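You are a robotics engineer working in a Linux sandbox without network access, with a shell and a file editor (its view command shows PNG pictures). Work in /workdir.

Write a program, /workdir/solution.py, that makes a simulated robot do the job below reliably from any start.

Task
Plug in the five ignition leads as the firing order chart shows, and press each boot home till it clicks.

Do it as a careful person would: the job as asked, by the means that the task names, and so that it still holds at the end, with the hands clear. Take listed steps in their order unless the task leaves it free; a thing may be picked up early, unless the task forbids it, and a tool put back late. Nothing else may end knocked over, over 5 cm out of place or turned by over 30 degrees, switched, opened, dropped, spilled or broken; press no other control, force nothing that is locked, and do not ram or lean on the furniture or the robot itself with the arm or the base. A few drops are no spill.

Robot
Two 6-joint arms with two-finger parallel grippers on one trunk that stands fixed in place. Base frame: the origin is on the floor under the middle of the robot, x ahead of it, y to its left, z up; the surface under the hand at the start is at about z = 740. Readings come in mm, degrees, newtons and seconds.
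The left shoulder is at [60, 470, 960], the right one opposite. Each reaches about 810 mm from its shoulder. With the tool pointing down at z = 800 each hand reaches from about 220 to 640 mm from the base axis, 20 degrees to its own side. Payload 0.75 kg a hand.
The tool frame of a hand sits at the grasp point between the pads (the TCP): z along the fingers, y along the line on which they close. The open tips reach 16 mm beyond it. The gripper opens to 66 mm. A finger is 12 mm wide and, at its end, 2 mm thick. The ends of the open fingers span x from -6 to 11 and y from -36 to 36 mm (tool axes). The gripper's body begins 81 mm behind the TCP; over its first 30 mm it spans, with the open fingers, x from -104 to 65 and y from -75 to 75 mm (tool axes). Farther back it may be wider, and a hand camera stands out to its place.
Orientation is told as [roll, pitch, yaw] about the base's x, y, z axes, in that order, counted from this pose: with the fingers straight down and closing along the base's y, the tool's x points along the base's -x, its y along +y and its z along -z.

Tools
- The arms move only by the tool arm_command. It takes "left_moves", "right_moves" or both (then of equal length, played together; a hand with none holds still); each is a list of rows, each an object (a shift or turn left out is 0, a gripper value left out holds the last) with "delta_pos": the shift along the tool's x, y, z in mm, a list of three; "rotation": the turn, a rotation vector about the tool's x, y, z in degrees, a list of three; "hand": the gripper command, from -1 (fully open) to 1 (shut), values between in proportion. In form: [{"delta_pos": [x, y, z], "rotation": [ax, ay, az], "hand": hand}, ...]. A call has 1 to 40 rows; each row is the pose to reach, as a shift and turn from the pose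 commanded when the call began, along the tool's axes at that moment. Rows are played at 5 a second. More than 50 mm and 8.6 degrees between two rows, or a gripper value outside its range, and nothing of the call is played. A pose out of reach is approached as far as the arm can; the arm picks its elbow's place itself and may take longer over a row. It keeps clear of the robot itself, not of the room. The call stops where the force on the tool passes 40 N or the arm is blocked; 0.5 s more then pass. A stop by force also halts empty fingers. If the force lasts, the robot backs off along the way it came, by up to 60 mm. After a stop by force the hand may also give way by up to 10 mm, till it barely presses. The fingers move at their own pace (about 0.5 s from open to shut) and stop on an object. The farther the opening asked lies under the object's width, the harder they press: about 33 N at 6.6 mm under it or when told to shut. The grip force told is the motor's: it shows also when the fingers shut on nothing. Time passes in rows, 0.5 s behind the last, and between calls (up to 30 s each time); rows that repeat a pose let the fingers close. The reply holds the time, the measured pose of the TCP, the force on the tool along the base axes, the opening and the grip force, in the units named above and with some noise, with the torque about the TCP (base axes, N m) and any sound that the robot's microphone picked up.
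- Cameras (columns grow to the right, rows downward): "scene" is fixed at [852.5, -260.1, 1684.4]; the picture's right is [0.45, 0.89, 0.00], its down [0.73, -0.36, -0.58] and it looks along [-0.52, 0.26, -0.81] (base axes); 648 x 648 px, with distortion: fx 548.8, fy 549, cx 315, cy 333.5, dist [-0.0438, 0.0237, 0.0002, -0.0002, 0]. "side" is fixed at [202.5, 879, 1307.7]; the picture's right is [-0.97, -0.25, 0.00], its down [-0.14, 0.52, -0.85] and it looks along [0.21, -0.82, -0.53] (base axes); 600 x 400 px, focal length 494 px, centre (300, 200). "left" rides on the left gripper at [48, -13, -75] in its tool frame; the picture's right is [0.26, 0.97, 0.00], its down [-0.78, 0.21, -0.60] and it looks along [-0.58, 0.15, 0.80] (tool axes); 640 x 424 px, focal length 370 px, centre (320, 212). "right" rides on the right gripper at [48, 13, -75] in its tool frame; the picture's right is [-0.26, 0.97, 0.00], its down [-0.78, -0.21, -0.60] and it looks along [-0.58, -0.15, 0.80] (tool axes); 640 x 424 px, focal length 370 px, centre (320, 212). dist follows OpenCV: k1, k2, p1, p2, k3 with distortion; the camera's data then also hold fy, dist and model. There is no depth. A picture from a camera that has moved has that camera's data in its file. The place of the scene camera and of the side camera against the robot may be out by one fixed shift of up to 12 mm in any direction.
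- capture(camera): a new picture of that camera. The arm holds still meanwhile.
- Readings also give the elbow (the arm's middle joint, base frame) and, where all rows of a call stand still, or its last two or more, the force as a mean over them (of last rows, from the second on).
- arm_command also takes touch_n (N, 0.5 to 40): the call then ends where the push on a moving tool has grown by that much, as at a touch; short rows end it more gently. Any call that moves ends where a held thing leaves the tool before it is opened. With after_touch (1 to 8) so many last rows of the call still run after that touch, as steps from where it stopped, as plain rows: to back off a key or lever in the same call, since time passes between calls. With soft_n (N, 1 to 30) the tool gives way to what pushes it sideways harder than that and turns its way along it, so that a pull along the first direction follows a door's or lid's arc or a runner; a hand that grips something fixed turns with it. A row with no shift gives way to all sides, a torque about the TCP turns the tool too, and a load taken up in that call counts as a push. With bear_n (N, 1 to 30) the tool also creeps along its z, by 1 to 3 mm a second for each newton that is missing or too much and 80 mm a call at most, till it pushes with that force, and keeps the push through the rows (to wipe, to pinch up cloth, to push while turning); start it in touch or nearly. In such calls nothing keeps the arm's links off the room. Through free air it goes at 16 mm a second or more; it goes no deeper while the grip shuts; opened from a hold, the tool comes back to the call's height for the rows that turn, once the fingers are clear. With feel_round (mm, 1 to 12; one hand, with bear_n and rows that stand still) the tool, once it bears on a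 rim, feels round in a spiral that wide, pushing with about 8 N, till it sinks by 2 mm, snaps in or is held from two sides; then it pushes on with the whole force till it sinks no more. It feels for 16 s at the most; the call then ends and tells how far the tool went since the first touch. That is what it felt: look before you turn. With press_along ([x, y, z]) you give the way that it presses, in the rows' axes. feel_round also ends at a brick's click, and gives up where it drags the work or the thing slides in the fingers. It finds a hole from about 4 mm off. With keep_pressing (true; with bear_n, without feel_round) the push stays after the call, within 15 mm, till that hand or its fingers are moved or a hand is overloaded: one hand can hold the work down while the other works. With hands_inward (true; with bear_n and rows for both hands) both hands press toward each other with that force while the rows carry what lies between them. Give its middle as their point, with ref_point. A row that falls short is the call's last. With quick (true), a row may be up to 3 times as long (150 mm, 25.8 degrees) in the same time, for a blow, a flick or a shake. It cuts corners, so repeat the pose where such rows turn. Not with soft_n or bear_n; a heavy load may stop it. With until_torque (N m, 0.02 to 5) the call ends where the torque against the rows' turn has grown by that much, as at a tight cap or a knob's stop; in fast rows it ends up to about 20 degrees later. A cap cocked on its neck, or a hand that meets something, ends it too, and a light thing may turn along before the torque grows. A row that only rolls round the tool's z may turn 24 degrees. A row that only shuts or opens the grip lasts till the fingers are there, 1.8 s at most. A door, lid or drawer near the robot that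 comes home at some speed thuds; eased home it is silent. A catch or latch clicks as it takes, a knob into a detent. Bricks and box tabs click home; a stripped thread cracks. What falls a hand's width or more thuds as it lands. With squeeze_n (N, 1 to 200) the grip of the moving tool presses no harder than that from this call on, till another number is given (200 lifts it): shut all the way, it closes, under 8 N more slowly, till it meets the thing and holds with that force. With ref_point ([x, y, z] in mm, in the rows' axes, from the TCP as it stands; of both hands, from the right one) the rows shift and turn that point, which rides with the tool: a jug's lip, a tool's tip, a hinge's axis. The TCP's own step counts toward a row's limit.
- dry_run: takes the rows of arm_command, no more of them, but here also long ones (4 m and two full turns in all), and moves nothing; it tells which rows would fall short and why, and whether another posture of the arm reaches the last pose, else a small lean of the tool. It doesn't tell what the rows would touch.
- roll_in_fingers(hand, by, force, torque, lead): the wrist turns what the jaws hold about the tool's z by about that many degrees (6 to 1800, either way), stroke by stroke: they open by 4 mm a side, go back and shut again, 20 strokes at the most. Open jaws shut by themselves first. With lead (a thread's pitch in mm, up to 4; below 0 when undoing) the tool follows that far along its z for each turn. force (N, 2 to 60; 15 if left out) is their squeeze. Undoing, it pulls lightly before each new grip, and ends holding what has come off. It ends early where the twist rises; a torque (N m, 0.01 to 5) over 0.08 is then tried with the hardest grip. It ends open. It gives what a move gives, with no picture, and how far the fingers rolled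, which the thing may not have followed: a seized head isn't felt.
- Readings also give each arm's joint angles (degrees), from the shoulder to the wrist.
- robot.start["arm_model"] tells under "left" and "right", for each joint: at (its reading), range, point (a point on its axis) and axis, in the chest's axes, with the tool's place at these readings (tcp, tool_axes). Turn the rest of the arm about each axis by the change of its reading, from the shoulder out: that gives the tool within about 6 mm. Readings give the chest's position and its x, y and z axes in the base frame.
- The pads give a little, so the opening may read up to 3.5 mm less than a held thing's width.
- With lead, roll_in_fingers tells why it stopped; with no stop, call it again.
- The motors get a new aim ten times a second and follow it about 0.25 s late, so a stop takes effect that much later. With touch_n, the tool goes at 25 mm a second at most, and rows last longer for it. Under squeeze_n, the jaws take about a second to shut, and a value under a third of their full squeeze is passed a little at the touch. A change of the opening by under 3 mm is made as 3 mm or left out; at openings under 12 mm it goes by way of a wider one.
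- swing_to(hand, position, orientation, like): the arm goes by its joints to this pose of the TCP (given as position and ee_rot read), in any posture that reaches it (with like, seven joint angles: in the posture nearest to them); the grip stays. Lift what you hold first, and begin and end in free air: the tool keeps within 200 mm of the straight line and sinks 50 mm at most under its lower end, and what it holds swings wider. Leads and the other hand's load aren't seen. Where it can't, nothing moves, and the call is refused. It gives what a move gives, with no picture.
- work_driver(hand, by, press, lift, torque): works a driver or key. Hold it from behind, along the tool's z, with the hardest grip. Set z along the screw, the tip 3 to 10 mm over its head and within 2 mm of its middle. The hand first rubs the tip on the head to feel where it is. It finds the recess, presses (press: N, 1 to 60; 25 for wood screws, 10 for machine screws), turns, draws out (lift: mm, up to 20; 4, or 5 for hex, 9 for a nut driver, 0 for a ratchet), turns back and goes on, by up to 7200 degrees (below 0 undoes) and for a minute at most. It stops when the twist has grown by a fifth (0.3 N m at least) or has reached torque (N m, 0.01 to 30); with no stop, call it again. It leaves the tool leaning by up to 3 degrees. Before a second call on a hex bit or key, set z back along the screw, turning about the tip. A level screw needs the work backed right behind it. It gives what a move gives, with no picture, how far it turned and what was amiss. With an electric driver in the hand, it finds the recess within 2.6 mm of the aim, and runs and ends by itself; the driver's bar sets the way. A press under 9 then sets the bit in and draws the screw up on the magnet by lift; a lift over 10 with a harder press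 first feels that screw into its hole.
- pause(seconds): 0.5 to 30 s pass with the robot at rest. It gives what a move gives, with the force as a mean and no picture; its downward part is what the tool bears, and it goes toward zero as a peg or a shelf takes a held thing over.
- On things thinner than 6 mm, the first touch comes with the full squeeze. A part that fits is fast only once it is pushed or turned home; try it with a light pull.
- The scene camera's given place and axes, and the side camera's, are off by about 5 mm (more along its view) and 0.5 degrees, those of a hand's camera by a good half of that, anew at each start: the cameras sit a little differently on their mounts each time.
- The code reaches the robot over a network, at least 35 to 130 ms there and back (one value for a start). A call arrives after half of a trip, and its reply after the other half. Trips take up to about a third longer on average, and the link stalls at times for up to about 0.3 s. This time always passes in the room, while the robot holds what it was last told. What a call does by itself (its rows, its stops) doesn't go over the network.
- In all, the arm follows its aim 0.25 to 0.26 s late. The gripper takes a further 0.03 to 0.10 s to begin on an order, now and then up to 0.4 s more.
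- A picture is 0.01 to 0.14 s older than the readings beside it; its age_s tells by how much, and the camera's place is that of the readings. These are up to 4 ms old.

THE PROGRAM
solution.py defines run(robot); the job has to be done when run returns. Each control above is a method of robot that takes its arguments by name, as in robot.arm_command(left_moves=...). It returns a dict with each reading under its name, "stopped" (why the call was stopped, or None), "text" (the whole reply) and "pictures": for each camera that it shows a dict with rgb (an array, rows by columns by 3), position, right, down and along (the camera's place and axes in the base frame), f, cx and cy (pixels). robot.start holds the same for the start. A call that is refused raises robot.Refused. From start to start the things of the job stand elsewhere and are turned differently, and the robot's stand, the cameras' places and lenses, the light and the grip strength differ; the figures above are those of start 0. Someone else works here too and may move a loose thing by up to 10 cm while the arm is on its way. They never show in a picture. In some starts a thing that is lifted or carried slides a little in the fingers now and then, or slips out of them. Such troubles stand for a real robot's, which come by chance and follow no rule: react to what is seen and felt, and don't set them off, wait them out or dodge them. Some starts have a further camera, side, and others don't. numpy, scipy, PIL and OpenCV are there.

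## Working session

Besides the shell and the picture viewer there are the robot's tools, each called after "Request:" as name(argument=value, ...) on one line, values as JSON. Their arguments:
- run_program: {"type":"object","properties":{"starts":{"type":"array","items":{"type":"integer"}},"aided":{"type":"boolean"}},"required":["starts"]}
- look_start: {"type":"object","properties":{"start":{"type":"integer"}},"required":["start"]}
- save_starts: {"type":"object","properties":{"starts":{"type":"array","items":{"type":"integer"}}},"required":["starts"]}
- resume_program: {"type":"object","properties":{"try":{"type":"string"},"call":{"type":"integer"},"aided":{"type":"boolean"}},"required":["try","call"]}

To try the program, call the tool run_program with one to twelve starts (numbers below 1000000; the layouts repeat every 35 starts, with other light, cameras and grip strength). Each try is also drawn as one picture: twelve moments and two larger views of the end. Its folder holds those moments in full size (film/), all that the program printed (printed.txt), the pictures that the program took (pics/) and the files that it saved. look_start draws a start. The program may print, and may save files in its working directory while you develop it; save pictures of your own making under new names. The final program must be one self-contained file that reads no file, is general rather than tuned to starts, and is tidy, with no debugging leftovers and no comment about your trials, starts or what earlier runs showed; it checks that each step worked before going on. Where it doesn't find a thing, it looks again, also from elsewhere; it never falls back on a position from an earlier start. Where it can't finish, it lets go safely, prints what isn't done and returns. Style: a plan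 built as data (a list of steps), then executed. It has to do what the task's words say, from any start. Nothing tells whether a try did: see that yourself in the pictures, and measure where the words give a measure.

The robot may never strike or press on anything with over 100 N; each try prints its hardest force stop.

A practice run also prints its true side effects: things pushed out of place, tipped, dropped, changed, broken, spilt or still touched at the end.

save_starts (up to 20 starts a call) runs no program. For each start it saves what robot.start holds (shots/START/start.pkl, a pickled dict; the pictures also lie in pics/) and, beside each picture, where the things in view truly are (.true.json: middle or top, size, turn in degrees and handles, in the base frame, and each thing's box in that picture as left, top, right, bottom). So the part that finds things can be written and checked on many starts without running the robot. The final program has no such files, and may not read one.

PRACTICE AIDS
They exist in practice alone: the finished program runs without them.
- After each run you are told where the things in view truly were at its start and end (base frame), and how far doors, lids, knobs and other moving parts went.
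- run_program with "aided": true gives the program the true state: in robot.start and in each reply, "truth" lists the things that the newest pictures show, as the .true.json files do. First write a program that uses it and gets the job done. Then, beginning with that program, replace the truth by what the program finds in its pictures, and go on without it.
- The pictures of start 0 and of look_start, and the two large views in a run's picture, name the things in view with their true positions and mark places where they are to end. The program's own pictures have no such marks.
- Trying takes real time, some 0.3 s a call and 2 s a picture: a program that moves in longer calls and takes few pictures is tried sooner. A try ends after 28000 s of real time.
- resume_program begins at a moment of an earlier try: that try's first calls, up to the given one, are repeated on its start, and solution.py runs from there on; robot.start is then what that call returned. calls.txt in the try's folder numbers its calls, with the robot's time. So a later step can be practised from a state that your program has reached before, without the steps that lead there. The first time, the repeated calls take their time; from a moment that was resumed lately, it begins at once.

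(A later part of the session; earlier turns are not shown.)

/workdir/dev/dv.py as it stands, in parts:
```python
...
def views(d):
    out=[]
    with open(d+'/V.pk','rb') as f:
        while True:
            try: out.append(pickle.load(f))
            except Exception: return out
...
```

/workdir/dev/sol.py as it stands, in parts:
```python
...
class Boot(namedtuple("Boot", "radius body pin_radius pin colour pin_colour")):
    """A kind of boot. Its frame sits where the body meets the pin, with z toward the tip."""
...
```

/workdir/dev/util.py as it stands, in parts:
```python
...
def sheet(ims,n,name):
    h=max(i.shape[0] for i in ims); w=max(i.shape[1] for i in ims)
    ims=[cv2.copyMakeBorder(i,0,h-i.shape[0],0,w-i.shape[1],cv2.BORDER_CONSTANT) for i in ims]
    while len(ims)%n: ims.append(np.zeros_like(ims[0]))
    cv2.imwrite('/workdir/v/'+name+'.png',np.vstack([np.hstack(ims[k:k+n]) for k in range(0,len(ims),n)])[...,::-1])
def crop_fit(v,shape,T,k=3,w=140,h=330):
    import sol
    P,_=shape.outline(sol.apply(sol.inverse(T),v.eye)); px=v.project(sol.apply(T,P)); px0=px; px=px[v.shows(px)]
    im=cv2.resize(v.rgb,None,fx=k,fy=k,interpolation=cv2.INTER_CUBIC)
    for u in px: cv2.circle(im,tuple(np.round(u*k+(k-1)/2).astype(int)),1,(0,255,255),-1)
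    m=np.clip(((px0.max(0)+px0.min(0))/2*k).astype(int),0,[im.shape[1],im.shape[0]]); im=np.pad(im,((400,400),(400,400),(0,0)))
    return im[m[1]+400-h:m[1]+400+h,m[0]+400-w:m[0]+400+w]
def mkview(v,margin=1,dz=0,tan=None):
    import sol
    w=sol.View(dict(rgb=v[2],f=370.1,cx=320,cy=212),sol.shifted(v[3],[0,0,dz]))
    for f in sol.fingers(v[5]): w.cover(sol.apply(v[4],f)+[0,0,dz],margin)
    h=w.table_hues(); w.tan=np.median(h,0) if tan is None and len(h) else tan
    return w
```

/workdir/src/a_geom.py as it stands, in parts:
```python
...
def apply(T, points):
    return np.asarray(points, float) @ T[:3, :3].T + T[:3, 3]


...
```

```bash
cd /workdir; sed -n 290,560p src/f_job.py
```

```text
        self.go(arm, (pose(leaning(heading, lean), self.meeting(arm) - turn(Z * heading) @ HANG[arm.boot])
                      for lean in (15, 25, 35) for heading in -arm.side * np.array([50, 70, 90])))
        arm.rest(1)

    def hanging_cable(self, holder, boot, frame):
        return cable_between((holder.boot, holder.tool @ holder.hold), (boot, frame), self.lead.length)

    def hanging_views(self, arm, boot, place, views):
        """Look at a hanging boot from one side after another and give what is seen of it."""
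        cable = self.hanging_cable(arm.other, boot, standing(place))
        for heading, lean, distance, within in views:
            goals = [arm.aimed(leaning(-arm.side * heading, lean + more), place, distance, 10) for more in (0, 10, -10)]
            goals = [T for T in goals if cKDTree(cable).query(apply(T, hand_points(66, arm.side)))[0].min() > 45]
            if self.try_to_go(arm, goals, [cable], 40) is not None:
                found = self.spot(arm.look(), boot, HANGING, place, within)
                note("hang", [(round(f.score, 2), f.middle, f.pose[:3, 2]) for f in found])
                yield from [sighting for sighting in found if sighting.middle[2] > 35][:1]

    def find_hanging(self, arm, boot):
        """Sightings of the boot that hangs from the other hand, once that has brought it to the meeting place."""
        holder, meeting = arm.other, self.meeting(arm.other)
        first = next(self.hanging_views(arm, boot, meeting, WIDE_VIEWS), None)
        if first is None:
            raise Trouble("the hanging boot is not to be seen")
        place, before = first.middle, holder.tool
        note("hang offset", turn(Z * (90 - heading_of(before[:3, 1]))) @ (place - before[:3, 3]))
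        if (np.abs(meeting - place) > [25, 80, 35]).any():
            self.try_to_go(holder, [shifted(before, (meeting - place) * [share, 0, share]) for share in (1, 0.6, 0.3, 0)])
            holder.rest(1.5)
        sightings = []
        for sighting in self.hanging_views(arm, boot, place + holder.tool[:3, 3] - before[:3, 3], NEAR_VIEWS):
            for earlier in sightings:
                middle = apply(crossed([earlier, sighting]), -10 * Z)
                miss = [norm(np.cross(middle - s.eye, unit(s.middle - s.eye))) for s in (earlier, sighting)]
                note("cross", middle, miss, crossed([earlier, sighting])[:3, 2])
                if max(miss) < 2.5:
                    return [earlier, sighting]
            sightings.append(sighting)
        raise Trouble("the hanging boot is not to be made out")

    def take(self, end):
        """Take the boot that hangs from the other hand."""
        arm, boot = end.arm, end.boot
        arm.opening = OPEN
        sightings = self.find_hanging(arm, boot)
        frame, hold, arm.opening = crossed(sightings), hold_for(end.angle, BITE + 0.5), 50
        cable = self.hanging_cable(arm.other, boot, frame)
        room, options = self.room(arm, [cable[:-6]]), []
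        for roll in range(0, 360, 10):
            rolled = frame @ nudge([0, 0, roll, 0, 0, 0])
            tool = rolled @ inverse(hold)
            before = shifted(tool, 70 * rolled[:3, 1])
            q = arm.posture(before)
            path = [q] if q is None else [q, *arm.follow([tool], before, q)]
            if path[-1] is not None:
                margins, crowding = room.margins(path[-1])
                spare = min(min(arm.links.ease(q) for q in path) / 25, margins[:2].min() / 30 + 0.5, 1)
                turning = np.abs(path[-1] - arm.q).max()
                options.append((spare - 0.3 * crowding - turning / 400, rolled, before))
        options.sort(key=lambda option: -option[0])
        note("options", [(round(o[0], 2), round(heading_of(-o[1][:3, 1]))) for o in options[:5]])
        before = self.go(arm, [option[2] for option in options[:6]], [cable, apply(frame, [boot.tip])])
        frame, arm.way_out = next(option[1] for option in options if option[2] is before), before
        for back in (30, 0):
            view = arm.look()
            fit = fit_boot(view, boot, frame, [3, 3, 1, 3, 3, 3], 4)
            note("near", gap(frame, fit.pose), fit.share)
            if fit.share > 0.5:
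                sightings.append(Sighting(boot, fit.pose, fit.share, view.eye))
            seen = crossed(sightings)
            across = unit(np.cross(frame[:3, 1], seen[:3, 2]))
            frame = pose(np.c_[across, np.cross(seen[:3, 2], across), seen[:3, 2]], seen[:3, 3])
            arm.settle(shifted(frame @ inverse(hold), back * frame[:3, 1]), 1.5)
        self.close(end, hold)
        arm.way_out = None

    def join(self, ends):
        """Get the lead's other end into the free hand."""
        held, free = sorted(ends, key=lambda end: not end.arm.boot)
        self.present(held.arm)
        self.take(free)

    # Plugging in

    def ways_in(self, end):
        """The best ways to plug in a boot as the hand now holds it; lets go if there is none."""
        arm, ways = end.arm, []
        if self.measure_hold(arm):
            ways = ranked((Way(end._replace(heading=end.heading + more), arm.hold)
                           for more in (0, 4, -4, 8, -8, 16, -16, 30, -30)), self.done)
        note("ways", end.socket, [(w.end.heading, round(w.rating(self.done), 2)) for w in ways[:3]],
             angle_between(arm.hold[:3, 2], Z), apply(inverse(arm.hold), [0, 0, 16]))
        if not ways:
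            self.let_go(arm)
            raise Trouble(f"the boot sat badly in the {arm.name} hand")
        return sorted(ways, key=lambda way: abs(way.end.heading - end.heading) / 60 - way.rating(self.done))[:3]

    def approach(self, ends):
        """Bring the held boots near their sockets, by turns where the cable between them is short."""
        waiting = {end.arm: self.ways_in(end) for end in sorted(ends, key=lambda end: -end.arm.tool[2, 3])}
        for attempt in range(5):
            for arm, ways in list(waiting.items()):
                goals = [socket_poses(way.end, arm.hold)[0] for way in ways]
                goal = self.try_to_go(arm, goals, tries=60)
                if goal is not None:
                    self.ends[arm] = next(way.end for way, T in zip(waiting.pop(arm), goals) if T is goal)
                elif attempt:
                    halfway = between(arm.tool, goals[0], 1, 1)
                    halfway = halfway[len(halfway) // 2]
                    note("halfway", arm.name)
                    self.try_to_go(arm, (shifted(halfway, Z * up) for up in (30, 80, 130)), tries=30)
            if not waiting:
                return
        raise Trouble("the boots cannot be brought to their sockets")

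    def sight_socket(self, end):
        """From just over the socket: the tool's pose with the boot home, and the shift in the engine's place."""
        arm, boot, before = end.arm, end.boot, end.arm.hold
        arm.settle(socket_poses(end, arm.hold)[1], 2)
        view = self.measure_hold(arm)
        if view is None or (np.abs(gap(before, arm.hold)) > [4, 4, 90, 4, 4, 4]).any():
            raise Trouble(f"the boot has slid in the {arm.name} hand")
        frame = arm.tool @ arm.hold
        view.cover(apply(frame, boot.outline(apply(inverse(frame), view.eye))[0]), 3)
        fit = fit_engine(view, view.pose, (8, 5, 3, 2, 2), 5)
        shift = apply(view.pose @ inverse(fit.pose), SOCKETS[end.socket]) - SOCKETS[end.socket]
        note("engine", gap(view.pose, fit.pose), round(fit.count), round(fit.share, 2), shift)
        return shift if fit.share > 0.25 and fit.count > 25 and norm(shift) < 6 else np.zeros(3)

    def press(self, end, mouth):
        """Push the boot in at this place till it clicks. If it meets the rim instead, gives where."""
        arm, boot, tip = end.arm, end.boot, apply(end.arm.hold, end.boot.tip)
        over = standing(mouth + Z * boot.pin, end.heading) @ inverse(arm.hold)
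        arm.settle(shifted(over, 4 * Z), 0.7, tip)
        force, depth, arm.heard = 1, -4, ""
        while "snap" not in arm.heard:
            if force > 42 or force > 9 and depth < 0.6 or force > 17 and depth < 2.5:
                break
            arm.push(shifted(over, -Z * min(depth + 4, boot.pin + 1)), tip, -force * Z)
            before, depth = depth, (mouth - apply(arm.tool, tip))[2]
            note(f"   push {force}", apply(arm.tool, tip) - mouth, arm.force)
            force += 4 * (depth < before + 1.5)
        return apply(arm.tool, tip)

    def plug(self, arm):
        """Plug in the boot that this hand holds; after a miss, try the likeliest place that is left."""
        end, misses = self.ends[arm], []
        ahead, socket = turn(Z * end.heading), SOCKETS[end.socket]
        offsets = np.mgrid[-6:6.1:0.5, -4:4.1:0.5, 0:1].reshape(3, -1).T
        offsets = offsets[np.argsort(norm(offsets * [1, 1.4, 0]))] @ ahead.T
        arm.heard = ""
        try:
            for _ in range(8):
                mouth = socket + self.sight_socket(end) - 1.0 * ahead[:, 0]
                offset = next((c for c in offsets if all(norm((c - miss)[:2]) > 2.2 for miss in misses)), offsets[0])
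                stop = self.press(end, mouth + offset) - mouth
                note("pressed", end.socket, offset, stop, ahead.T @ stop, arm.heard)
                if "snap" in arm.heard:
                    break
                arm.move(shifted(arm.tool, Z * (8 - stop[2])))
                if stop[2] < -2.5:
                    raise Trouble(f"the boot does not click in {end.socket}")
                misses.append(stop)
            else:
                raise Trouble(f"the boot does not find {end.socket}")
        finally:
            self.withdraw(end)

    def withdraw(self, end):
        """Leave a boot that has clicked home; lift one that has not."""
        arm = end.arm
        if "snap" in arm.heard:
            self.seated[end.socket] = end
            arm.boot, arm.way_out = None, shifted(arm.tool, 45 * turn(Z * end.heading) @ -X + 25 * Z)
            arm.play([arm.command_for(arm.q)] * 2)
            self.clear_hands()
        else:
            height = apply(arm.tool @ arm.hold, end.boot.tip)[2] - SOCKETS[end.socket][2]
            arm.move(shifted(arm.tool, Z * max(0, 25 - height)))

    def unplug(self, end):
        """Draw a boot out again, so that its lead can be held up anew."""
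        arm, hold = end.arm, hold_for(end.angle, BITE)
        _, _, home, outside = socket_poses(end, hold)
        arm.opening = RELEASE
        arm.way_out = self.go(arm, [outside])
        arm.settle(home, 1.5)
        self.close(end, hold)
        arm.heard, start = "", arm.tool
        try:
            for force in range(4, 38, 3):
                arm.push(shifted(start, 2 * Z), apply(hold, end.boot.tip), force * Z)
                if "pop" in arm.heard or arm.tool[2, 3] > start[2, 3] + 10:
                    break
        finally:
            if "pop" in arm.heard:
                del self.seated[end.socket]
            else:
                arm.boot = None
        if not arm.boot:
            raise Trouble(f"the boot does not come out of {end.socket}")
        arm.move(shifted(start, Z * (end.boot.pin + 45)))

    # The plan

    def steps_for(self, lead, ends):
        """The steps that are left for one lead, as things stand."""
        loose = [end for end in ends if end.socket not in self.seated]
        held = [end for end in loose if end.arm.boot and lead is self.lead]
        steps = []
        if len(loose) == 1 and not held:
            steps.append((self.unplug, next(self.seated[end.socket] for end in ends if end not in loose)))
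            loose = ends
        elif not held:
            steps.append((self.fetch, lead, ends))
        if len(held) < len(loose):
            steps.append((self.join, ends))
        steps += [(self.approach, loose)] + [(self.plug, end.arm) for end in loose]
        return [Step(lead.name, step[0], step[1:]) for step in steps]

    def plan(self, given_up):
        """All the steps that are left."""
        steps = [Step("the hands", self.clear_hands, ())]
        steps += [Step("the hands", self.let_go, (arm,)) for arm in self.arms if arm.boot and self.lead.name in given_up]
        for lead, ends in self.order:
            if lead not in self.done and lead.name not in given_up:
                steps += self.steps_for(lead, ends)
        return steps


Step = namedtuple("Step", "topic action arguments")
PATIENCE = 8  # how often one topic may go wrong


def execute(steps):
    """Run steps in turn; gives the topic of one that went wrong, or None."""
    for step in steps:
        note("==", step.topic, step.action.__name__)
        try:
            step.action(*step.arguments)
        except Trouble as trouble:
            print(f"{step.topic}: {trouble}")
            return step.topic
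    return None


def run(robot):
    job = Job(robot)
    preparation = [Step("the engine", job.find_bearings, ()), Step("the left arm", job.calibrate, (0,)),
                   Step("the right arm", job.calibrate, (1,)), Step("the order", job.choose_order, ())]
    if all(any(execute([step]) is None for _ in range(3)) for step in preparation):
        setbacks = Counter()
        while setbacks["the hands"] < PATIENCE:
            topic = execute(job.plan([topic for topic in setbacks if setbacks[topic] >= PATIENCE]))
            if topic is None:
                break
            setbacks[topic] += 1
    missing = [socket for socket in SOCKETS if socket not in job.seated]
    print("Not plugged in: " + ", ".join(missing) if missing else "All five leads are plugged in.")
```

View /workdir/runs/030_start1/film.png

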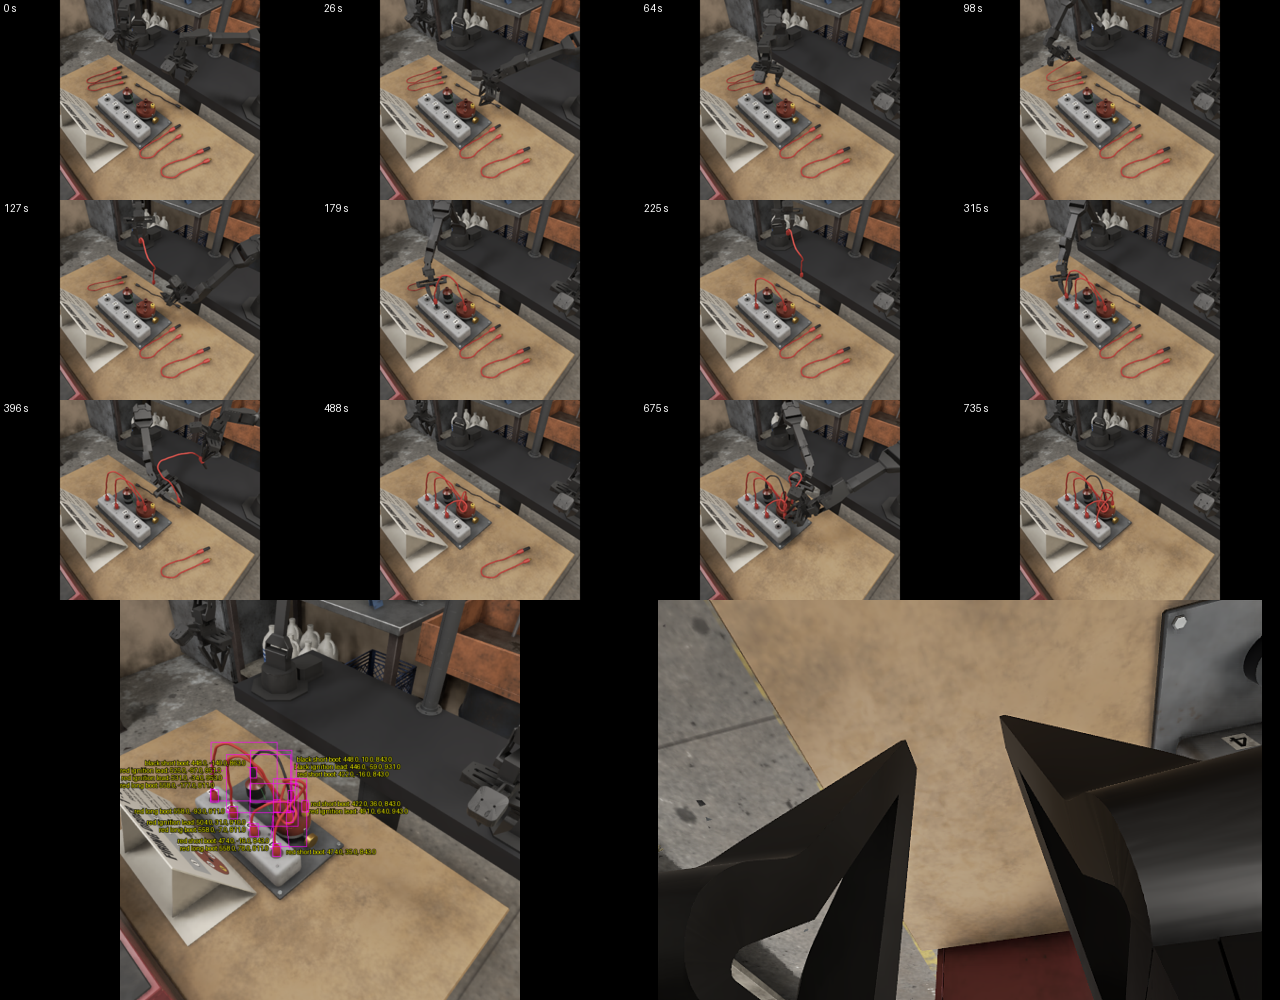

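```bash
cd /workdir; grep -v 'push \|cal ' runs/030_start1/log.txt | cut -c1-230 | head -150; cat dev/rec.py
```

```text
== the engine find_bearings call 0 t=0 cpu=0
== the left arm calibrate call 2 t=4 cpu=2
== the right arm calibrate call 19 t=34 cpu=5
== the order choose_order call 39 t=69 cpu=7
order [[('left', 'tower 3', -67.5, 55), ('right', 'well 3', 60.0, 49)], [('left', 'tower 4', -30.0, 60), ('right', 'well 4', 52.5, 49)], [('right', 'tower 2', 0.0, 60), ('left', 'well 2', -75.0, 49)], [('right', 'coil', -7.5, 55),
== the hands clear_hands call 39 t=69 cpu=20
== red lead 3 fetch call 39 t=69 cpu=20
v11@41 survey right (-50, -330) [(0.99, 1.0, [ -95.22, -357.54, 9.83]), (0.99, 0.88, [-134.37, -460.81, 9.4 ])]
v12@46 refind [ 1.42 0.68 -0. 0.29 0.18 0.36] [1.0]
v13@50 refind [-0.24 0.05 -0. 0.15 -0.35 0.19] [0.9]
grasp 49.0 0.26 34.0
width 16.3
== red lead 3 join call 54 t=98 cpu=21
v14@59 hang [(0.74, [-170.21, -60.5 , 160.37], [-0.18, -0.25, -0.95])]
hang offset [ 93.04 55.64 -214.53]
v15@63 hang [(0.83, [-119.26, -60.87, 135.63], [-0.18, -0.26, -0.95])]
v16@65 hang [(0.71, [-119.48, -59.89, 136.59], [-0.18, -0.27, -0.95])]
cross [-119.6 -60.48 136.1 ] [0.24, 0.24] [-0.18 -0.26 -0.95]
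options [(0.84, -84), (0.8, -74), (0.77, -115), (0.77, -104), (0.76, -94)]
v17@67 near [ 0.15 0.18 -0. 0.04 0.46 -0.43] 0.72
v18@70 near [ 1.23 0.02 0. 0.38 1.24 -0.5 ] 0.71
width 15.2
== red lead 3 approach call 73 t=135 cpu=23
v19@74 hold right [-0.54 -0.32 0. -0.06 -2.43 -1.26] 0.73 [90, 38, 45, 53, 41, 40] 16.3
ways well 3 [(60.0, 0.64), (64.0, 0.64), (68.0, 0.64)] 49.54 [ 0.02 -1.72 -7.76]
v20@75 hold left [-1.37 -0.18 0. 0.13 0.19 -0.74] 0.53 [52, 28, 30, 27, 41, 24] 15.2
ways tower 3 [(-67.5, 1), (-71.5, 1), (-75.5, 1)] 56.37 [-0.16 -5.1 -9.71]
== red lead 3 plug call 77 t=142 cpu=23
v21@79 hold left [ 0.54 0.2 0. 0.12 -0.19 -0.01] 0.73 [68, 40, 31, 35, 32, 35] 15.2
engine [ 0.01 0.12 0.06 -0.47 -0.05 -0.04] 120 0.4 [0.22 0.06 0.01]
  [89 arm_command] {'heard': 'snap'}
pressed tower 3 [0. 0. 0.] [ 0.23 -1.2 -13.77] [ 1.2 -0.24 -13.77] snap
== red lead 3 plug call 93 t=165 cpu=23
v22@95 hold right [-1.43 0.17 -0.01 -0.13 0.94 -0.05] 0.75 [89, 39, 89, 46, 89, 63] 16.3
engine [-0.12 0.18 -0.08 -0.19 -0.82 0.79] 79 0.54 [-0.45 -0.82 0.65]
  [115 arm_command] {'heard': 'snap'}
pressed well 3 [0. 0. 0.] [ -0.32 -0.01 -40.81] [ -0.17 0.28 -40.81] snap
== red lead 4 fetch call 119 t=201 cpu=24
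v23@121 survey right (-50, -330) [(0.99, 1.0, [ -95.29, -357.59, 9.83])]
v24@125 refind [-1.38 -0.14 -0. 0.05 0.52 -0.35] [1.0]
v25@128 refind [-0.25 -0.05 -0. 0.24 -0.05 -0.25] [0.93]
grasp 49.0 0.16 34.0
width 16.4
== red lead 4 join call 132 t=215 cpu=24
v26@137 hang [(0.76, [-168.93, -61.89, 160.1 ], [-0.2 , -0.22, -0.96])]
hang offset [ 92.02 54.05 -216.02]
v27@141 hang [(0.92, [-118.69, -59.7 , 135.66], [-0.18, -0.25, -0.95])]
v28@143 hang [(0.48, [-119.16, -60.71, 135.53], [-0.19, -0.17, -0.97])]
cross [-118.98 -59.39 135.95] [0.11, 0.11] [-0.19 -0.23 -0.95]
options [(0.81, -79), (0.62, -89), (0.61, -69), (0.57, -109), (0.57, -99)]
v29@145 near [ 1.45 0.11 0. 1.02 -0.34 -0.85] 0.74
v30@149 near [ 1.29 -0.11 -0. 0.43 -1.01 -0.28] 0.71
width 15.5
== red lead 4 approach call 155 t=258 cpu=26
v31@156 hold right [-1.19 -0.52 0. -0.15 -1.77 -0.05] 0.73 [92, 77, 49, 44, 91, 36] 16.4
ways well 4 [(56.5, 0.76), (60.5, 0.76), (68.5, 0.76)] 50.18 [ 0.06 -2.26 -9. ]
v32@157 hold left [-0.9 -0.29 0. 0.15 -1.52 -0.7 ] 0.55 [56, 32, 37, 39, 26, 22] 15.5
ways tower 4 [(-30.0, 0.8), (-34.0, 0.78), (-22.0, 0.75)] 60.90 [ -0.21 -3.81 -10.86]
== red lead 4 plug call 159 t=267 cpu=26
v33@161 hold left [ 0.39 0.24 -0. -0.01 0.01 0.58] 0.72 [74, 73, 45, 55, 28, 28] 15.5
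engine [-0.13 0.05 0.09 -0.34 -0.33 -0.54] 89 0.36 [0.47 0.05 0.12]
  [177 arm_command] {'heard': 'snap'}
pressed tower 4 [0. 0. 0.] [ 0.82 -0.6 -13.78] [ 1.01 -0.11 -13.78] snap
== red lead 4 plug call 181 t=299 cpu=27
v34@184 hold right [-1.26 0.3 -0. -0.06 0.99 -0.12] 0.8 [97, 68, 42, 96, 51, 94] 16.4
engine [-0.12 0.07 -0.13 0.14 -0.39 0.01] 93 0.51 [-0.03 -0.2 0.15]
  [200 arm_command] {'heard': 'snap'}
pressed well 4 [0. 0. 0.] [ -0.67 -0.62 -40.45] [ -0.9 0.15 -40.45] snap
== red lead 2 fetch call 204 t=330 cpu=27
v35@206 survey left (-50, 210) [(0.86, 0.99, [-34.01, 166.61, 7.49])]
v36@210 survey right (-50, -330) []
v37@214 refind [-1.58 0.14 -0. -0.2 2.77 -0.57] [0.97]
v38@218 refind [-0.9 -0.08 -0. -0.02 0.05 -0.14] [0.94]
grasp 49.0 8.00 34.0
width 16.5
== red lead 2 join call 226 t=361 cpu=27
v39@231 hang [(0.91, [-85.52, 115.28, 162.93], [-0.17, 0.21, -0.96])]
hang offset [ 94.48 54.8 -212.59]
v40@235 hang [(0.97, [-116.69, 123.11, 132.47], [-0.19, 0.2 , -0.96])]
v41@237 hang [(0.73, [-115.56, 122.68, 132.16], [-0.2 , 0.2 , -0.96])]
cross [-115.78 124.25 131.7 ] [0.17, 0.17] [-0.2 0.2 -0.96]
options [(0.64, 84), (0.52, 94), (0.48, 104), (0.46, 74), (0.38, 26)]
v42@239 near [ 0.46 0.25 -0. 0.04 1.44 -0.06] 0.79
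v43@241 near [ 0.26 0.19 -0. -0.06 1.82 -0.12] 0.75
width 14.6
== red lead 2 approach call 245 t=398 cpu=30
v44@246 hold left [-1.94 -1.08 0. -0.03 -1.05 0.6 ] 0.78 [97, 57, 51, 42, 41, 60] 16.5
ways well 2 [(-79.0, 0.69), (-75.0, 0.69), (-71.0, 0.68)] 50.94 [-0.15 -0.34 -9.62]
v45@247 hold right [ 0.82 1.23 0. 0.19 0.35 -1.08] 0.68 [65, 20, 23, 25, 26, 38] 14.6
ways tower 2 [(0.0, 1.0), (4.0, 1.0), (-4.0, 1.0)] 59.19 [ 0.03 -6. -10.34]
== red lead 2 plug call 249 t=409 cpu=31
v46@252 hold right [-0.55 -0.73 -0. -0.11 0.55 0.65] 0.62 [58, 58, 35, 22, 34, 21] 14.5
engine [-0.17 -0.15 -0. 0.41 -1.02 0.15] 137 0.38 [-0.37 -0.3 0.65]
  [262 arm_command] {'heard': 'snap'}
pressed tower 2 [0. 0. 0.] [ 0.58 -0. -15.17] [ 0.58 -0. -15.17] snap
== red lead 2 plug call 266 t=434 cpu=31
v47@270 hold left [ 0.55 0.29 -0. -0.06 -0.77 0.23] 0.7 [92, 32, 52, 45, 44, 39] 16.4
engine [-0.03 0.06 0.05 -0.27 -0.76 0.39] 38 0.24 [0.07 0.45 0.69]
pressed well 2 [0. 0. 0.] [-1.63 -1.58 0.35] [ 1.1 -1.98 0.35] 
v48@282 hold left [ 0.24 0.37 -0. 0.13 0.04 -0.07] 0.64 [84, 36, 37, 35, 44, 39] 16.3
engine [ 0.24 0.14 -0.07 -0.12 0.19 0.44] 37 0.23 [-0.02 0.08 0.27]
  [302 arm_command] {'heard': 'snap'}
pressed well 2 [0. 0. 0.] [ 0.64 -0.27 -39.56] [ 0.43 0.54 -39.56] snap
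== black lead fetch call 306 t=488 cpu=32
v49@308 survey left (-130, 100) [(0.99, 0.84, [-176.55, 83.77, 6.72])]
v50@312 refind [-1. -0.29 0. -0.4 2.14 -0.31] [0.98]
v51@315 refind [ 0.11 0.01 -0. -0.01 0.17 -0.41] [0.96]
grasp 59.99 0.09 34.0
width 14.5
== black lead join call 319 t=504 cpu=32
v52@324 hang [(0.87, [-78.38, 15.18, 162.02], [ 0.18, -0.2 , -0.96])]
hang offset [ 191.29 -6.4 -173.16]
v53@328 hang [(1.0, [-118.05, 15.02, 136.73], [ 0.17, -0.23, -0.96])]
v54@330 hang [(0.95, [-117.5 , 15.96, 136.53], [ 0.18, -0.23, -0.96])]
cross [-117.5 15.75 136.49] [0.11, 0.11] [ 0.18 -0.23 -0.96]
options [(0.75, 97), (0.7, 107), (0.5, 128), (0.49, 118), (0.42, 38)]
v55@332 near [ 0.54 -0.05 -0. -0.35 0.61 -0.1 ] 0.78
v56@335 near [ 0.34 0.01 -0. -0.09 0.74 -0.29] 0.74
width 15.3
== black lead approach call 337 t=538 cpu=35
v57@338 hold left [-0.86 -0.37 -0. 0.07 -0.31 1.16] 0.72 [73, 33, 40, 36, 73, 47] 14.5
ways centre tower [(-37.5, 0.58), (-41.5, 0.56), (-33.5, 0.49)] 60.86 [ -0.15 -4.5 -12.72]
v58@339 hold right [-0.11 0.16 -0. 0. 0.33 -0.58] 0.67 [64, 36, 62, 44, 63, 62] 15.3
ways coil [(-7.5, 1.0), (-3.5, 1.0), (-11.5, 1.0)] 55.10 [ 0.02 -5.44 -9.76]
== black lead plug call 341 t=550 cpu=36
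v59@343 hold right [-0.28 0.33 -0.02 -0. 0.36 0.35] 0.64 [60, 46, 61, 30, 21, 32] 15.3
engine [-0.13 -0.06 -0.01 0.44 -0.34 0.12] 56 0.42 [-0.3 -0.27 0.04]
  [356 arm_command] {'heard': 'snap'}
pressed coil [0. 0. 0.] [ -0.01 0.05 -14.28] [ -0.02 0.05 -14.28] snap
== black lead plug call 360 t=577 cpu=36
v60@362 hold left [-0.47 -0.02 -0. 0.02 -0.28 -0.17] 0.67 [68, 30, 29, 42, 29, 27] 14.5
engine [-0.1 -0.06 0.05 -0.12 -0.64 0.24] 86 0.26 [-0.2 0.43 0.37]
  [374 arm_command] {'heard': 'snap'}
pressed centre tower [0. 0. 0.] [ 1.06 -0.87 -14.11] [ 1.37 -0.05 -14.11] snap
== red lead 1 fetch call 378 t=603 cpu=37
v61@380 survey left (-50, 210) []
v62@382 survey left (-50, 340) [(0.98, 1.0, [-33.46, 346.46, 7.54])]
v63@386 refind [-1.96 0.52 0. 0.12 2.27 -0.66] [1.0]
v64@389 refind [-0.7 -0.03 -0. -0.09 -0.02 -0.18] [1.0]
grasp 49.0 0.27 34.0
width 16.4
== red lead 1 join call 393 t=620 cpu=37
v65@398 hang [(0.84, [-89.1 , 106.74, 164.06], [-0.15, 0.33, -0.93])]
hang offset [ 100.63 45.51 -212.15]
v66@402 hang [(1.0, [-116.97, 118.39, 133.47], [-0.21, 0.23, -0.95])]
v67@404 hang [(0.73, [-115.68, 117.66, 133.41], [-0.21, 0.23, -0.95])]
cross [-115.96 119.67 132.73] [0.11, 0.11] [-0.21 0.22 -0.95]
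options [(0.5, 72), (0.4, 24), (0.4, 82), (0.3, 92), (0.23, 15)]
v68@406 near [-0.46 -0.05 0. 0.14 1.05 0.13] 0.78
v69@408 near [-0.07 -0.13 0. -0.04 1.07 0.27] 0.70
"""Development wrapper: records replies, logs to a file, saves and restores state for resumed tries."""
import pickle, os, sys, time, numpy as np
np.set_printoptions(suppress=True,linewidth=220,precision=2)
class Rec:
    def __init__(s,robot):
        s._r=robot; s.start=robot.start; s.Refused=robot.Refused; s.n=0; s.f=open('rec.pk','wb'); s.last=robot.start; s.truth=robot.start.get('truth')
        pickle.dump(('start',{},{k:v for k,v in robot.start.items() if k!='pictures'}),s.f)
    def __getattr__(s,name):
        def call(**kw):
            s.n+=1
            r=getattr(s._r,name)(**kw); pickle.dump((name,kw,{k:v for k,v in r.items() if k not in('pictures','text')}),s.f); s.f.flush(); s.last=r
            if r.get('truth') is not None: s.truth=r['truth']
            ex={k:v for k,v in r.items() if not k.startswith(('left_','right_','left joints','right joints','chest','text','pictures','time','truth','taken')) and v}
            ex={k:v for k,v in ex.items() if not k.startswith(('stopped in','stops so','all rows','dry'))}
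            if ex and name!='dry_run': print(f'  [{s.n} {name}]',str(ex)[:230])
            return r
        return call
def tolog(): sys.stdout=open('log.txt','w',buffering=1)
def load(d):
    out=[]
    with open(d+'/rec.pk','rb') as f:
        while True:
            try: out.append(pickle.load(f))
            except Exception: return out
def save_state(arms,extra=None,name='state.pk'):
    pickle.dump(([dict(a.__dict__,robot=None) for a in arms],extra),open(name,'wb'))
def load_state(path,robot,cls):
    S=pickle.load(open(path,'rb'))
    D,extra=S if isinstance(S,tuple) else (S,None)
    arms=[]
    for d in D:
        a=cls.__new__(cls); a.trim=np.zeros((2,6)); a.__dict__.update(d); a.robot=robot; arms.append(a)
    return arms,extra
```

```bash
cd /workdir; cat dev/util.py dev/sv.py; grep -v 'push \|cal ' runs/030_start0/log.txt | cut -c1-200 | grep -A14 'lead 3 join\|black lead approach' | head -60; grep -n -A12 'black lead plug' runs/030_start0/log.txt | grep -v 'push ' | cut -c1-200
```

```text
import pickle, json, glob, numpy as np, cv2
def start(i): return pickle.load(open(f'/workdir/shots/{i}/start.pkl','rb'))
def truth(i):
    T={}
    for f in glob.glob(f'/workdir/shots/{i}/pics/*.true.json'):
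        for t in json.load(open(f))['things']: T[(t['name'],tuple(t['centre']))]=t
    return list(T.values())
def proj(p,P):
    P=np.atleast_2d(P)-np.array(p['position'])
    z=P@np.array(p['along']); x=P@np.array(p['right'])/z; y=P@np.array(p['down'])/z
    if 'dist' in p:
        k1,k2,p1,p2,k3=p['dist']; r=x*x+y*y; g=1+k1*r+k2*r*r+k3*r**3
        x,y=x*g+2*p1*x*y+p2*(r+2*x*x), y*g+p1*(r+2*y*y)+2*p2*x*y
    return np.c_[p['f']*x+p['cx'],p.get('fy',p['f'])*y+p['cy']]
def ortho(p,z,x0=150,x1=700,y0=-300,y1=300,s=1.0):
    xs=np.arange(x1,x0,-s); ys=np.arange(y1,y0,-s)
    X,Y=np.meshgrid(xs,ys,indexing='ij')
    uv=proj(p,np.c_[X.ravel(),Y.ravel(),np.full(X.size,z)]).astype(np.float32).reshape(*X.shape,2)
    return cv2.remap(p['rgb'],uv[...,0],uv[...,1],cv2.INTER_CUBIC)
def sheet(ims,n,name):
    h=max(i.shape[0] for i in ims); w=max(i.shape[1] for i in ims)
    ims=[cv2.copyMakeBorder(i,0,h-i.shape[0],0,w-i.shape[1],cv2.BORDER_CONSTANT) for i in ims]
    while len(ims)%n: ims.append(np.zeros_like(ims[0]))
    cv2.imwrite('/workdir/v/'+name+'.png',np.vstack([np.hstack(ims[k:k+n]) for k in range(0,len(ims),n)])[...,::-1])
def crop_fit(v,shape,T,k=3,w=140,h=330):
    import sol
    P,_=shape.outline(sol.apply(sol.inverse(T),v.eye)); px=v.project(sol.apply(T,P)); px0=px; px=px[v.shows(px)]
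    im=cv2.resize(v.rgb,None,fx=k,fy=k,interpolation=cv2.INTER_CUBIC)
    for u in px: cv2.circle(im,tuple(np.round(u*k+(k-1)/2).astype(int)),1,(0,255,255),-1)
    m=np.clip(((px0.max(0)+px0.min(0))/2*k).astype(int),0,[im.shape[1],im.shape[0]]); im=np.pad(im,((400,400),(400,400),(0,0)))
    return im[m[1]+400-h:m[1]+400+h,m[0]+400-w:m[0]+400+w]
def mkview(v,margin=1,dz=0,tan=None):
    import sol
    w=sol.View(dict(rgb=v[2],f=370.1,cx=320,cy=212),sol.shifted(v[3],[0,0,dz]))
    for f in sol.fingers(v[5]): w.cover(sol.apply(v[4],f)+[0,0,dz],margin)
    h=w.table_hues(); w.tan=np.median(h,0) if tan is None and len(h) else tan
    return w
import sys; from dv import *; from util import sheet
d='/workdir/runs/'+sys.argv[1]; V=views(d); k=float(sys.argv[3]) if len(sys.argv)>3 else .7
idx=eval('np.r_['+sys.argv[2]+']')
ims=[]
for i in idx:
    im=cv2.resize(V[i][2],None,fx=k,fy=k,interpolation=cv2.INTER_AREA); cv2.putText(im,str(V[i][0]),(4,18),0,.6,(255,255,0),2); ims.append(im)
sheet(ims,min(len(ims),max(2,int(2.3/k))),'a')
== red lead 3 join call 56 t=103 cpu=21
v15@61 hang [(0.73, [-120.73, -162.34, 210.46], [-0.16, -0.5 , -0.85]), (0.45, [ -32.2 , -217.64, 43.32], [-0.16, -0.69, -0.7 ])]
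hang offset [ 92.86 -9.73 -163.06]
v16@65 hang [(0.73, [-115.18, -174.88, 132.08], [-0.23, -0.44, -0.87])]
v17@67 hang []
v18@69 hang [(0.46, [-117.89, -163.84, 134.64], [-0.43, 0.49, -0.76])]
cross [-115.96 -172.96 133.31] [0.63, 0.57] [-0.37 -0.18 -0.91]
options [(0.82, -92), (0.8, -83), (0.64, -102), (0.5, -73), (0.36, -112)]
v19@71 near [ 0.48 -2.68 0. -0.13 0.91 0.96] 0.26
v20@74 near [ 0.27 -3.94 0. -1.23 -1.3 1.89] 0.21
width 14.5
== red lead 3 approach call 77 t=142 cpu=24
v21@78 hold right [-0.8 -0.26 0. 0.96 -0.04 -0.91] 0.64 [83, 53, 36, 49, 43, 63] 16.4
ways well 3 [(63.5, 0.69), (67.5, 0.69), (71.5, 0.69)] 49.79 [-1. -4.07 -8.14]
v22@79 hold left [19.07 -0.88 -0.13 0.18 -4.23 -1.11] 0.69 [38, 18, 22, 18, 24, 57] 14.5
--
== black lead approach call 394 t=548 cpu=37
v58@395 hold left [-2.27 -0.9 0. -0.04 0.26 0.53] 0.69 [67, 67, 67, 24, 25, 39] 15.2
ways centre tower [(-37.5, 0.72), (-33.5, 0.59), (-41.5, 0.49)] 62.27 [ -0.15 -0.78 -12.07]
v59@396 hold right [-0.02 0.78 -0. 1.34 -0.4 0.06] 0.75 [76, 10, 28, 31, 47, 52] 14.9
ways coil [(-7.5, 1.0), (-3.5, 1.0), (-11.5, 1.0)] 55.02 [ -1.19 -4.73 -10.4 ]
== black lead plug call 398 t=558 cpu=38
v60@400 hold right [-0.36 -0.35 -0. -0.16 0.41 0.5 ] 0.74 [73, 42, 39, 28, 37, 21] 14.7
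engine [-0.02 0.02 -0.11 0.17 0.05 1.28] 42 0.33 [-1.28 0.27 -0.14]
  [414 arm_command] {'heard': 'snap'}
pressed coil [0. 0. 0.] [ -0.3 -0.21 -14.03] [ -0.27 -0.25 -14.03] snap
== black lead plug call 418 t=586 cpu=38
v61@421 hold left [-4.58 0.21 -0.02 0.08 1.97 -0.02] 0.6 [68, 27, 72, 39, 26, 68] 14.8
black lead: the boot has slid in the left hand
== the hands clear_hands call 422 t=591 cpu=38
== black lead approach call 422 t=591 cpu=38
v62@423 hold left [ 3.7 -0.5 -0.03 -0.27 -2.13 -0.36] 0.72 [69, 70, 44, 21, 39, 69] 14.8
ways centre tower [(-37.5, 0.71), (-33.5, 0.6), (-29.5, 0.48)] 63.15 [ -0.02 -0.41 -11.87]
== black lead plug call 424 t=593 cpu=39
v63@426 hold left [-3.98 0.55 -0.04 0.31 2.44 0.28] 0.63 [68, 23, 73, 41, 66, 24] 14.8
engine [-0.14 -0. 0.16 -0.16 -0.78 -0.22] 102 0.27 [0.11 0.12 0.49]
pressed centre tower [0. 0. 0.] [ 2.46 -1.4 -1.45] [ 2.8 0.38 -1.45] 
v64@441 hold left [-0.06 -0.61 0. -0.24 -0.84 -0.25] 0.66 [77, 31, 36, 40, 21, 35] 14.8
engine [-0.2 0.05 0.18 -0.21 -0.61 -0.44] 83 0.25 [ 0.22 -0.08 0.29]
  [457 arm_command] {'heard': 'snap'}
pressed centre tower [0. 0. 0.] [ 0.58 -0.4 -14.87] [ 0.7 0.04 -14.87] snap
== red lead 1 fetch call 461 t=643 cpu=39
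v65@463 survey left (-50, 210) [(0.98, 1.0, [-50.38, 173.82, 9.32])]
v66@467 refind [-1.45 -0.5 -0. 0.63 1.43 -0.9 ] [0.99]
v67@471 refind [-0.36 -0.03 -0. 0.15 0.23 -0.15] [0.9]
208:== black lead plug call 398 t=558 cpu=38
209-v60@400 hold right [-0.36 -0.35 -0. -0.16 0.41 0.5 ] 0.74 [73, 42, 39, 28, 37, 21] 14.7
210-engine [-0.02 0.02 -0.11 0.17 0.05 1.28] 42 0.33 [-1.28 0.27 -0.14]
219-  [414 arm_command] {'heard': 'snap'}
--
222:== black lead plug call 418 t=586 cpu=38
223-v61@421 hold left [-4.58 0.21 -0.02 0.08 1.97 -0.02] 0.6 [68, 27, 72, 39, 26, 68] 14.8
224-black lead: the boot has slid in the left hand
225-== the hands clear_hands call 422 t=591 cpu=38
226-== black lead approach call 422 t=591 cpu=38
227-v62@423 hold left [ 3.7 -0.5 -0.03 -0.27 -2.13 -0.36] 0.72 [69, 70, 44, 21, 39, 69] 14.8
228-ways centre tower [(-37.5, 0.71), (-33.5, 0.6), (-29.5, 0.48)] 63.15 [ -0.02 -0.41 -11.87]
229:== black lead plug call 424 t=593 cpu=39
230-v63@426 hold left [-3.98 0.55 -0.04 0.31 2.44 0.28] 0.63 [68, 23, 73, 41, 66, 24] 14.8
231-engine [-0.14 -0. 0.16 -0.16 -0.78 -0.22] 102 0.27 [0.11 0.12 0.49]
239-pressed centre tower [0. 0. 0.] [ 2.46 -1.4 -1.45] [ 2.8 0.38 -1.45] 
240-v64@441 hold left [-0.06 -0.61 0. -0.24 -0.84 -0.25] 0.66 [77, 31, 36, 40, 21, 35] 14.8
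241-engine [-0.2 0.05 0.18 -0.21 -0.61 -0.44] 83 0.25 [ 0.22 -0.08 0.29]
```

```bash
cd /workdir/dev; cat > t8.py <<'E'
import sys; from dv import *; from util import *
V=views('/workdir/runs/'+sys.argv[1]); ims=[]
idx=eval('np.r_['+sys.argv[2]+']')
for i in idx:
    v=V[i]; w=mkview(v,5,tan=v[8]); w.tan=v[8]
    nxt=next((u for u in V[i+1:] if u[1]==v[1] and u[6] is not None),v)
    boot=Boot(*v[7]); hold=nxt[6] if tuple(nxt[7])==tuple(v[7]) else v[6]
    print(i,fmt(gap(v[6],hold)),fmt(apply(hold,boot.tip)))
    ims.append(crop_fit(w,boot,v[4]@hold,3,150,250))
sheet(ims,5,'a')
E
python3 t8.py 030_start0 58,61,62,63,64
```

```text
58 [-2.27 -0.9 0.02 -0.04 0.26 0.53] [23.44 0.25 27.44]
61 [-4.58 0.21 0.06 0.08 1.97 -0.02] [24.82 0.13 24.68]
62 [ 3.7 -0.5 -0.06 -0.27 -2.13 -0.36] [23.26 0.51 27.32]
63 [-3.98 0.56 0.06 0.31 2.44 0.28] [25.03 0.07 24.39]
64 [0. 0. 0. 0. 0. 0.] [25.03 0.07 24.39]
```

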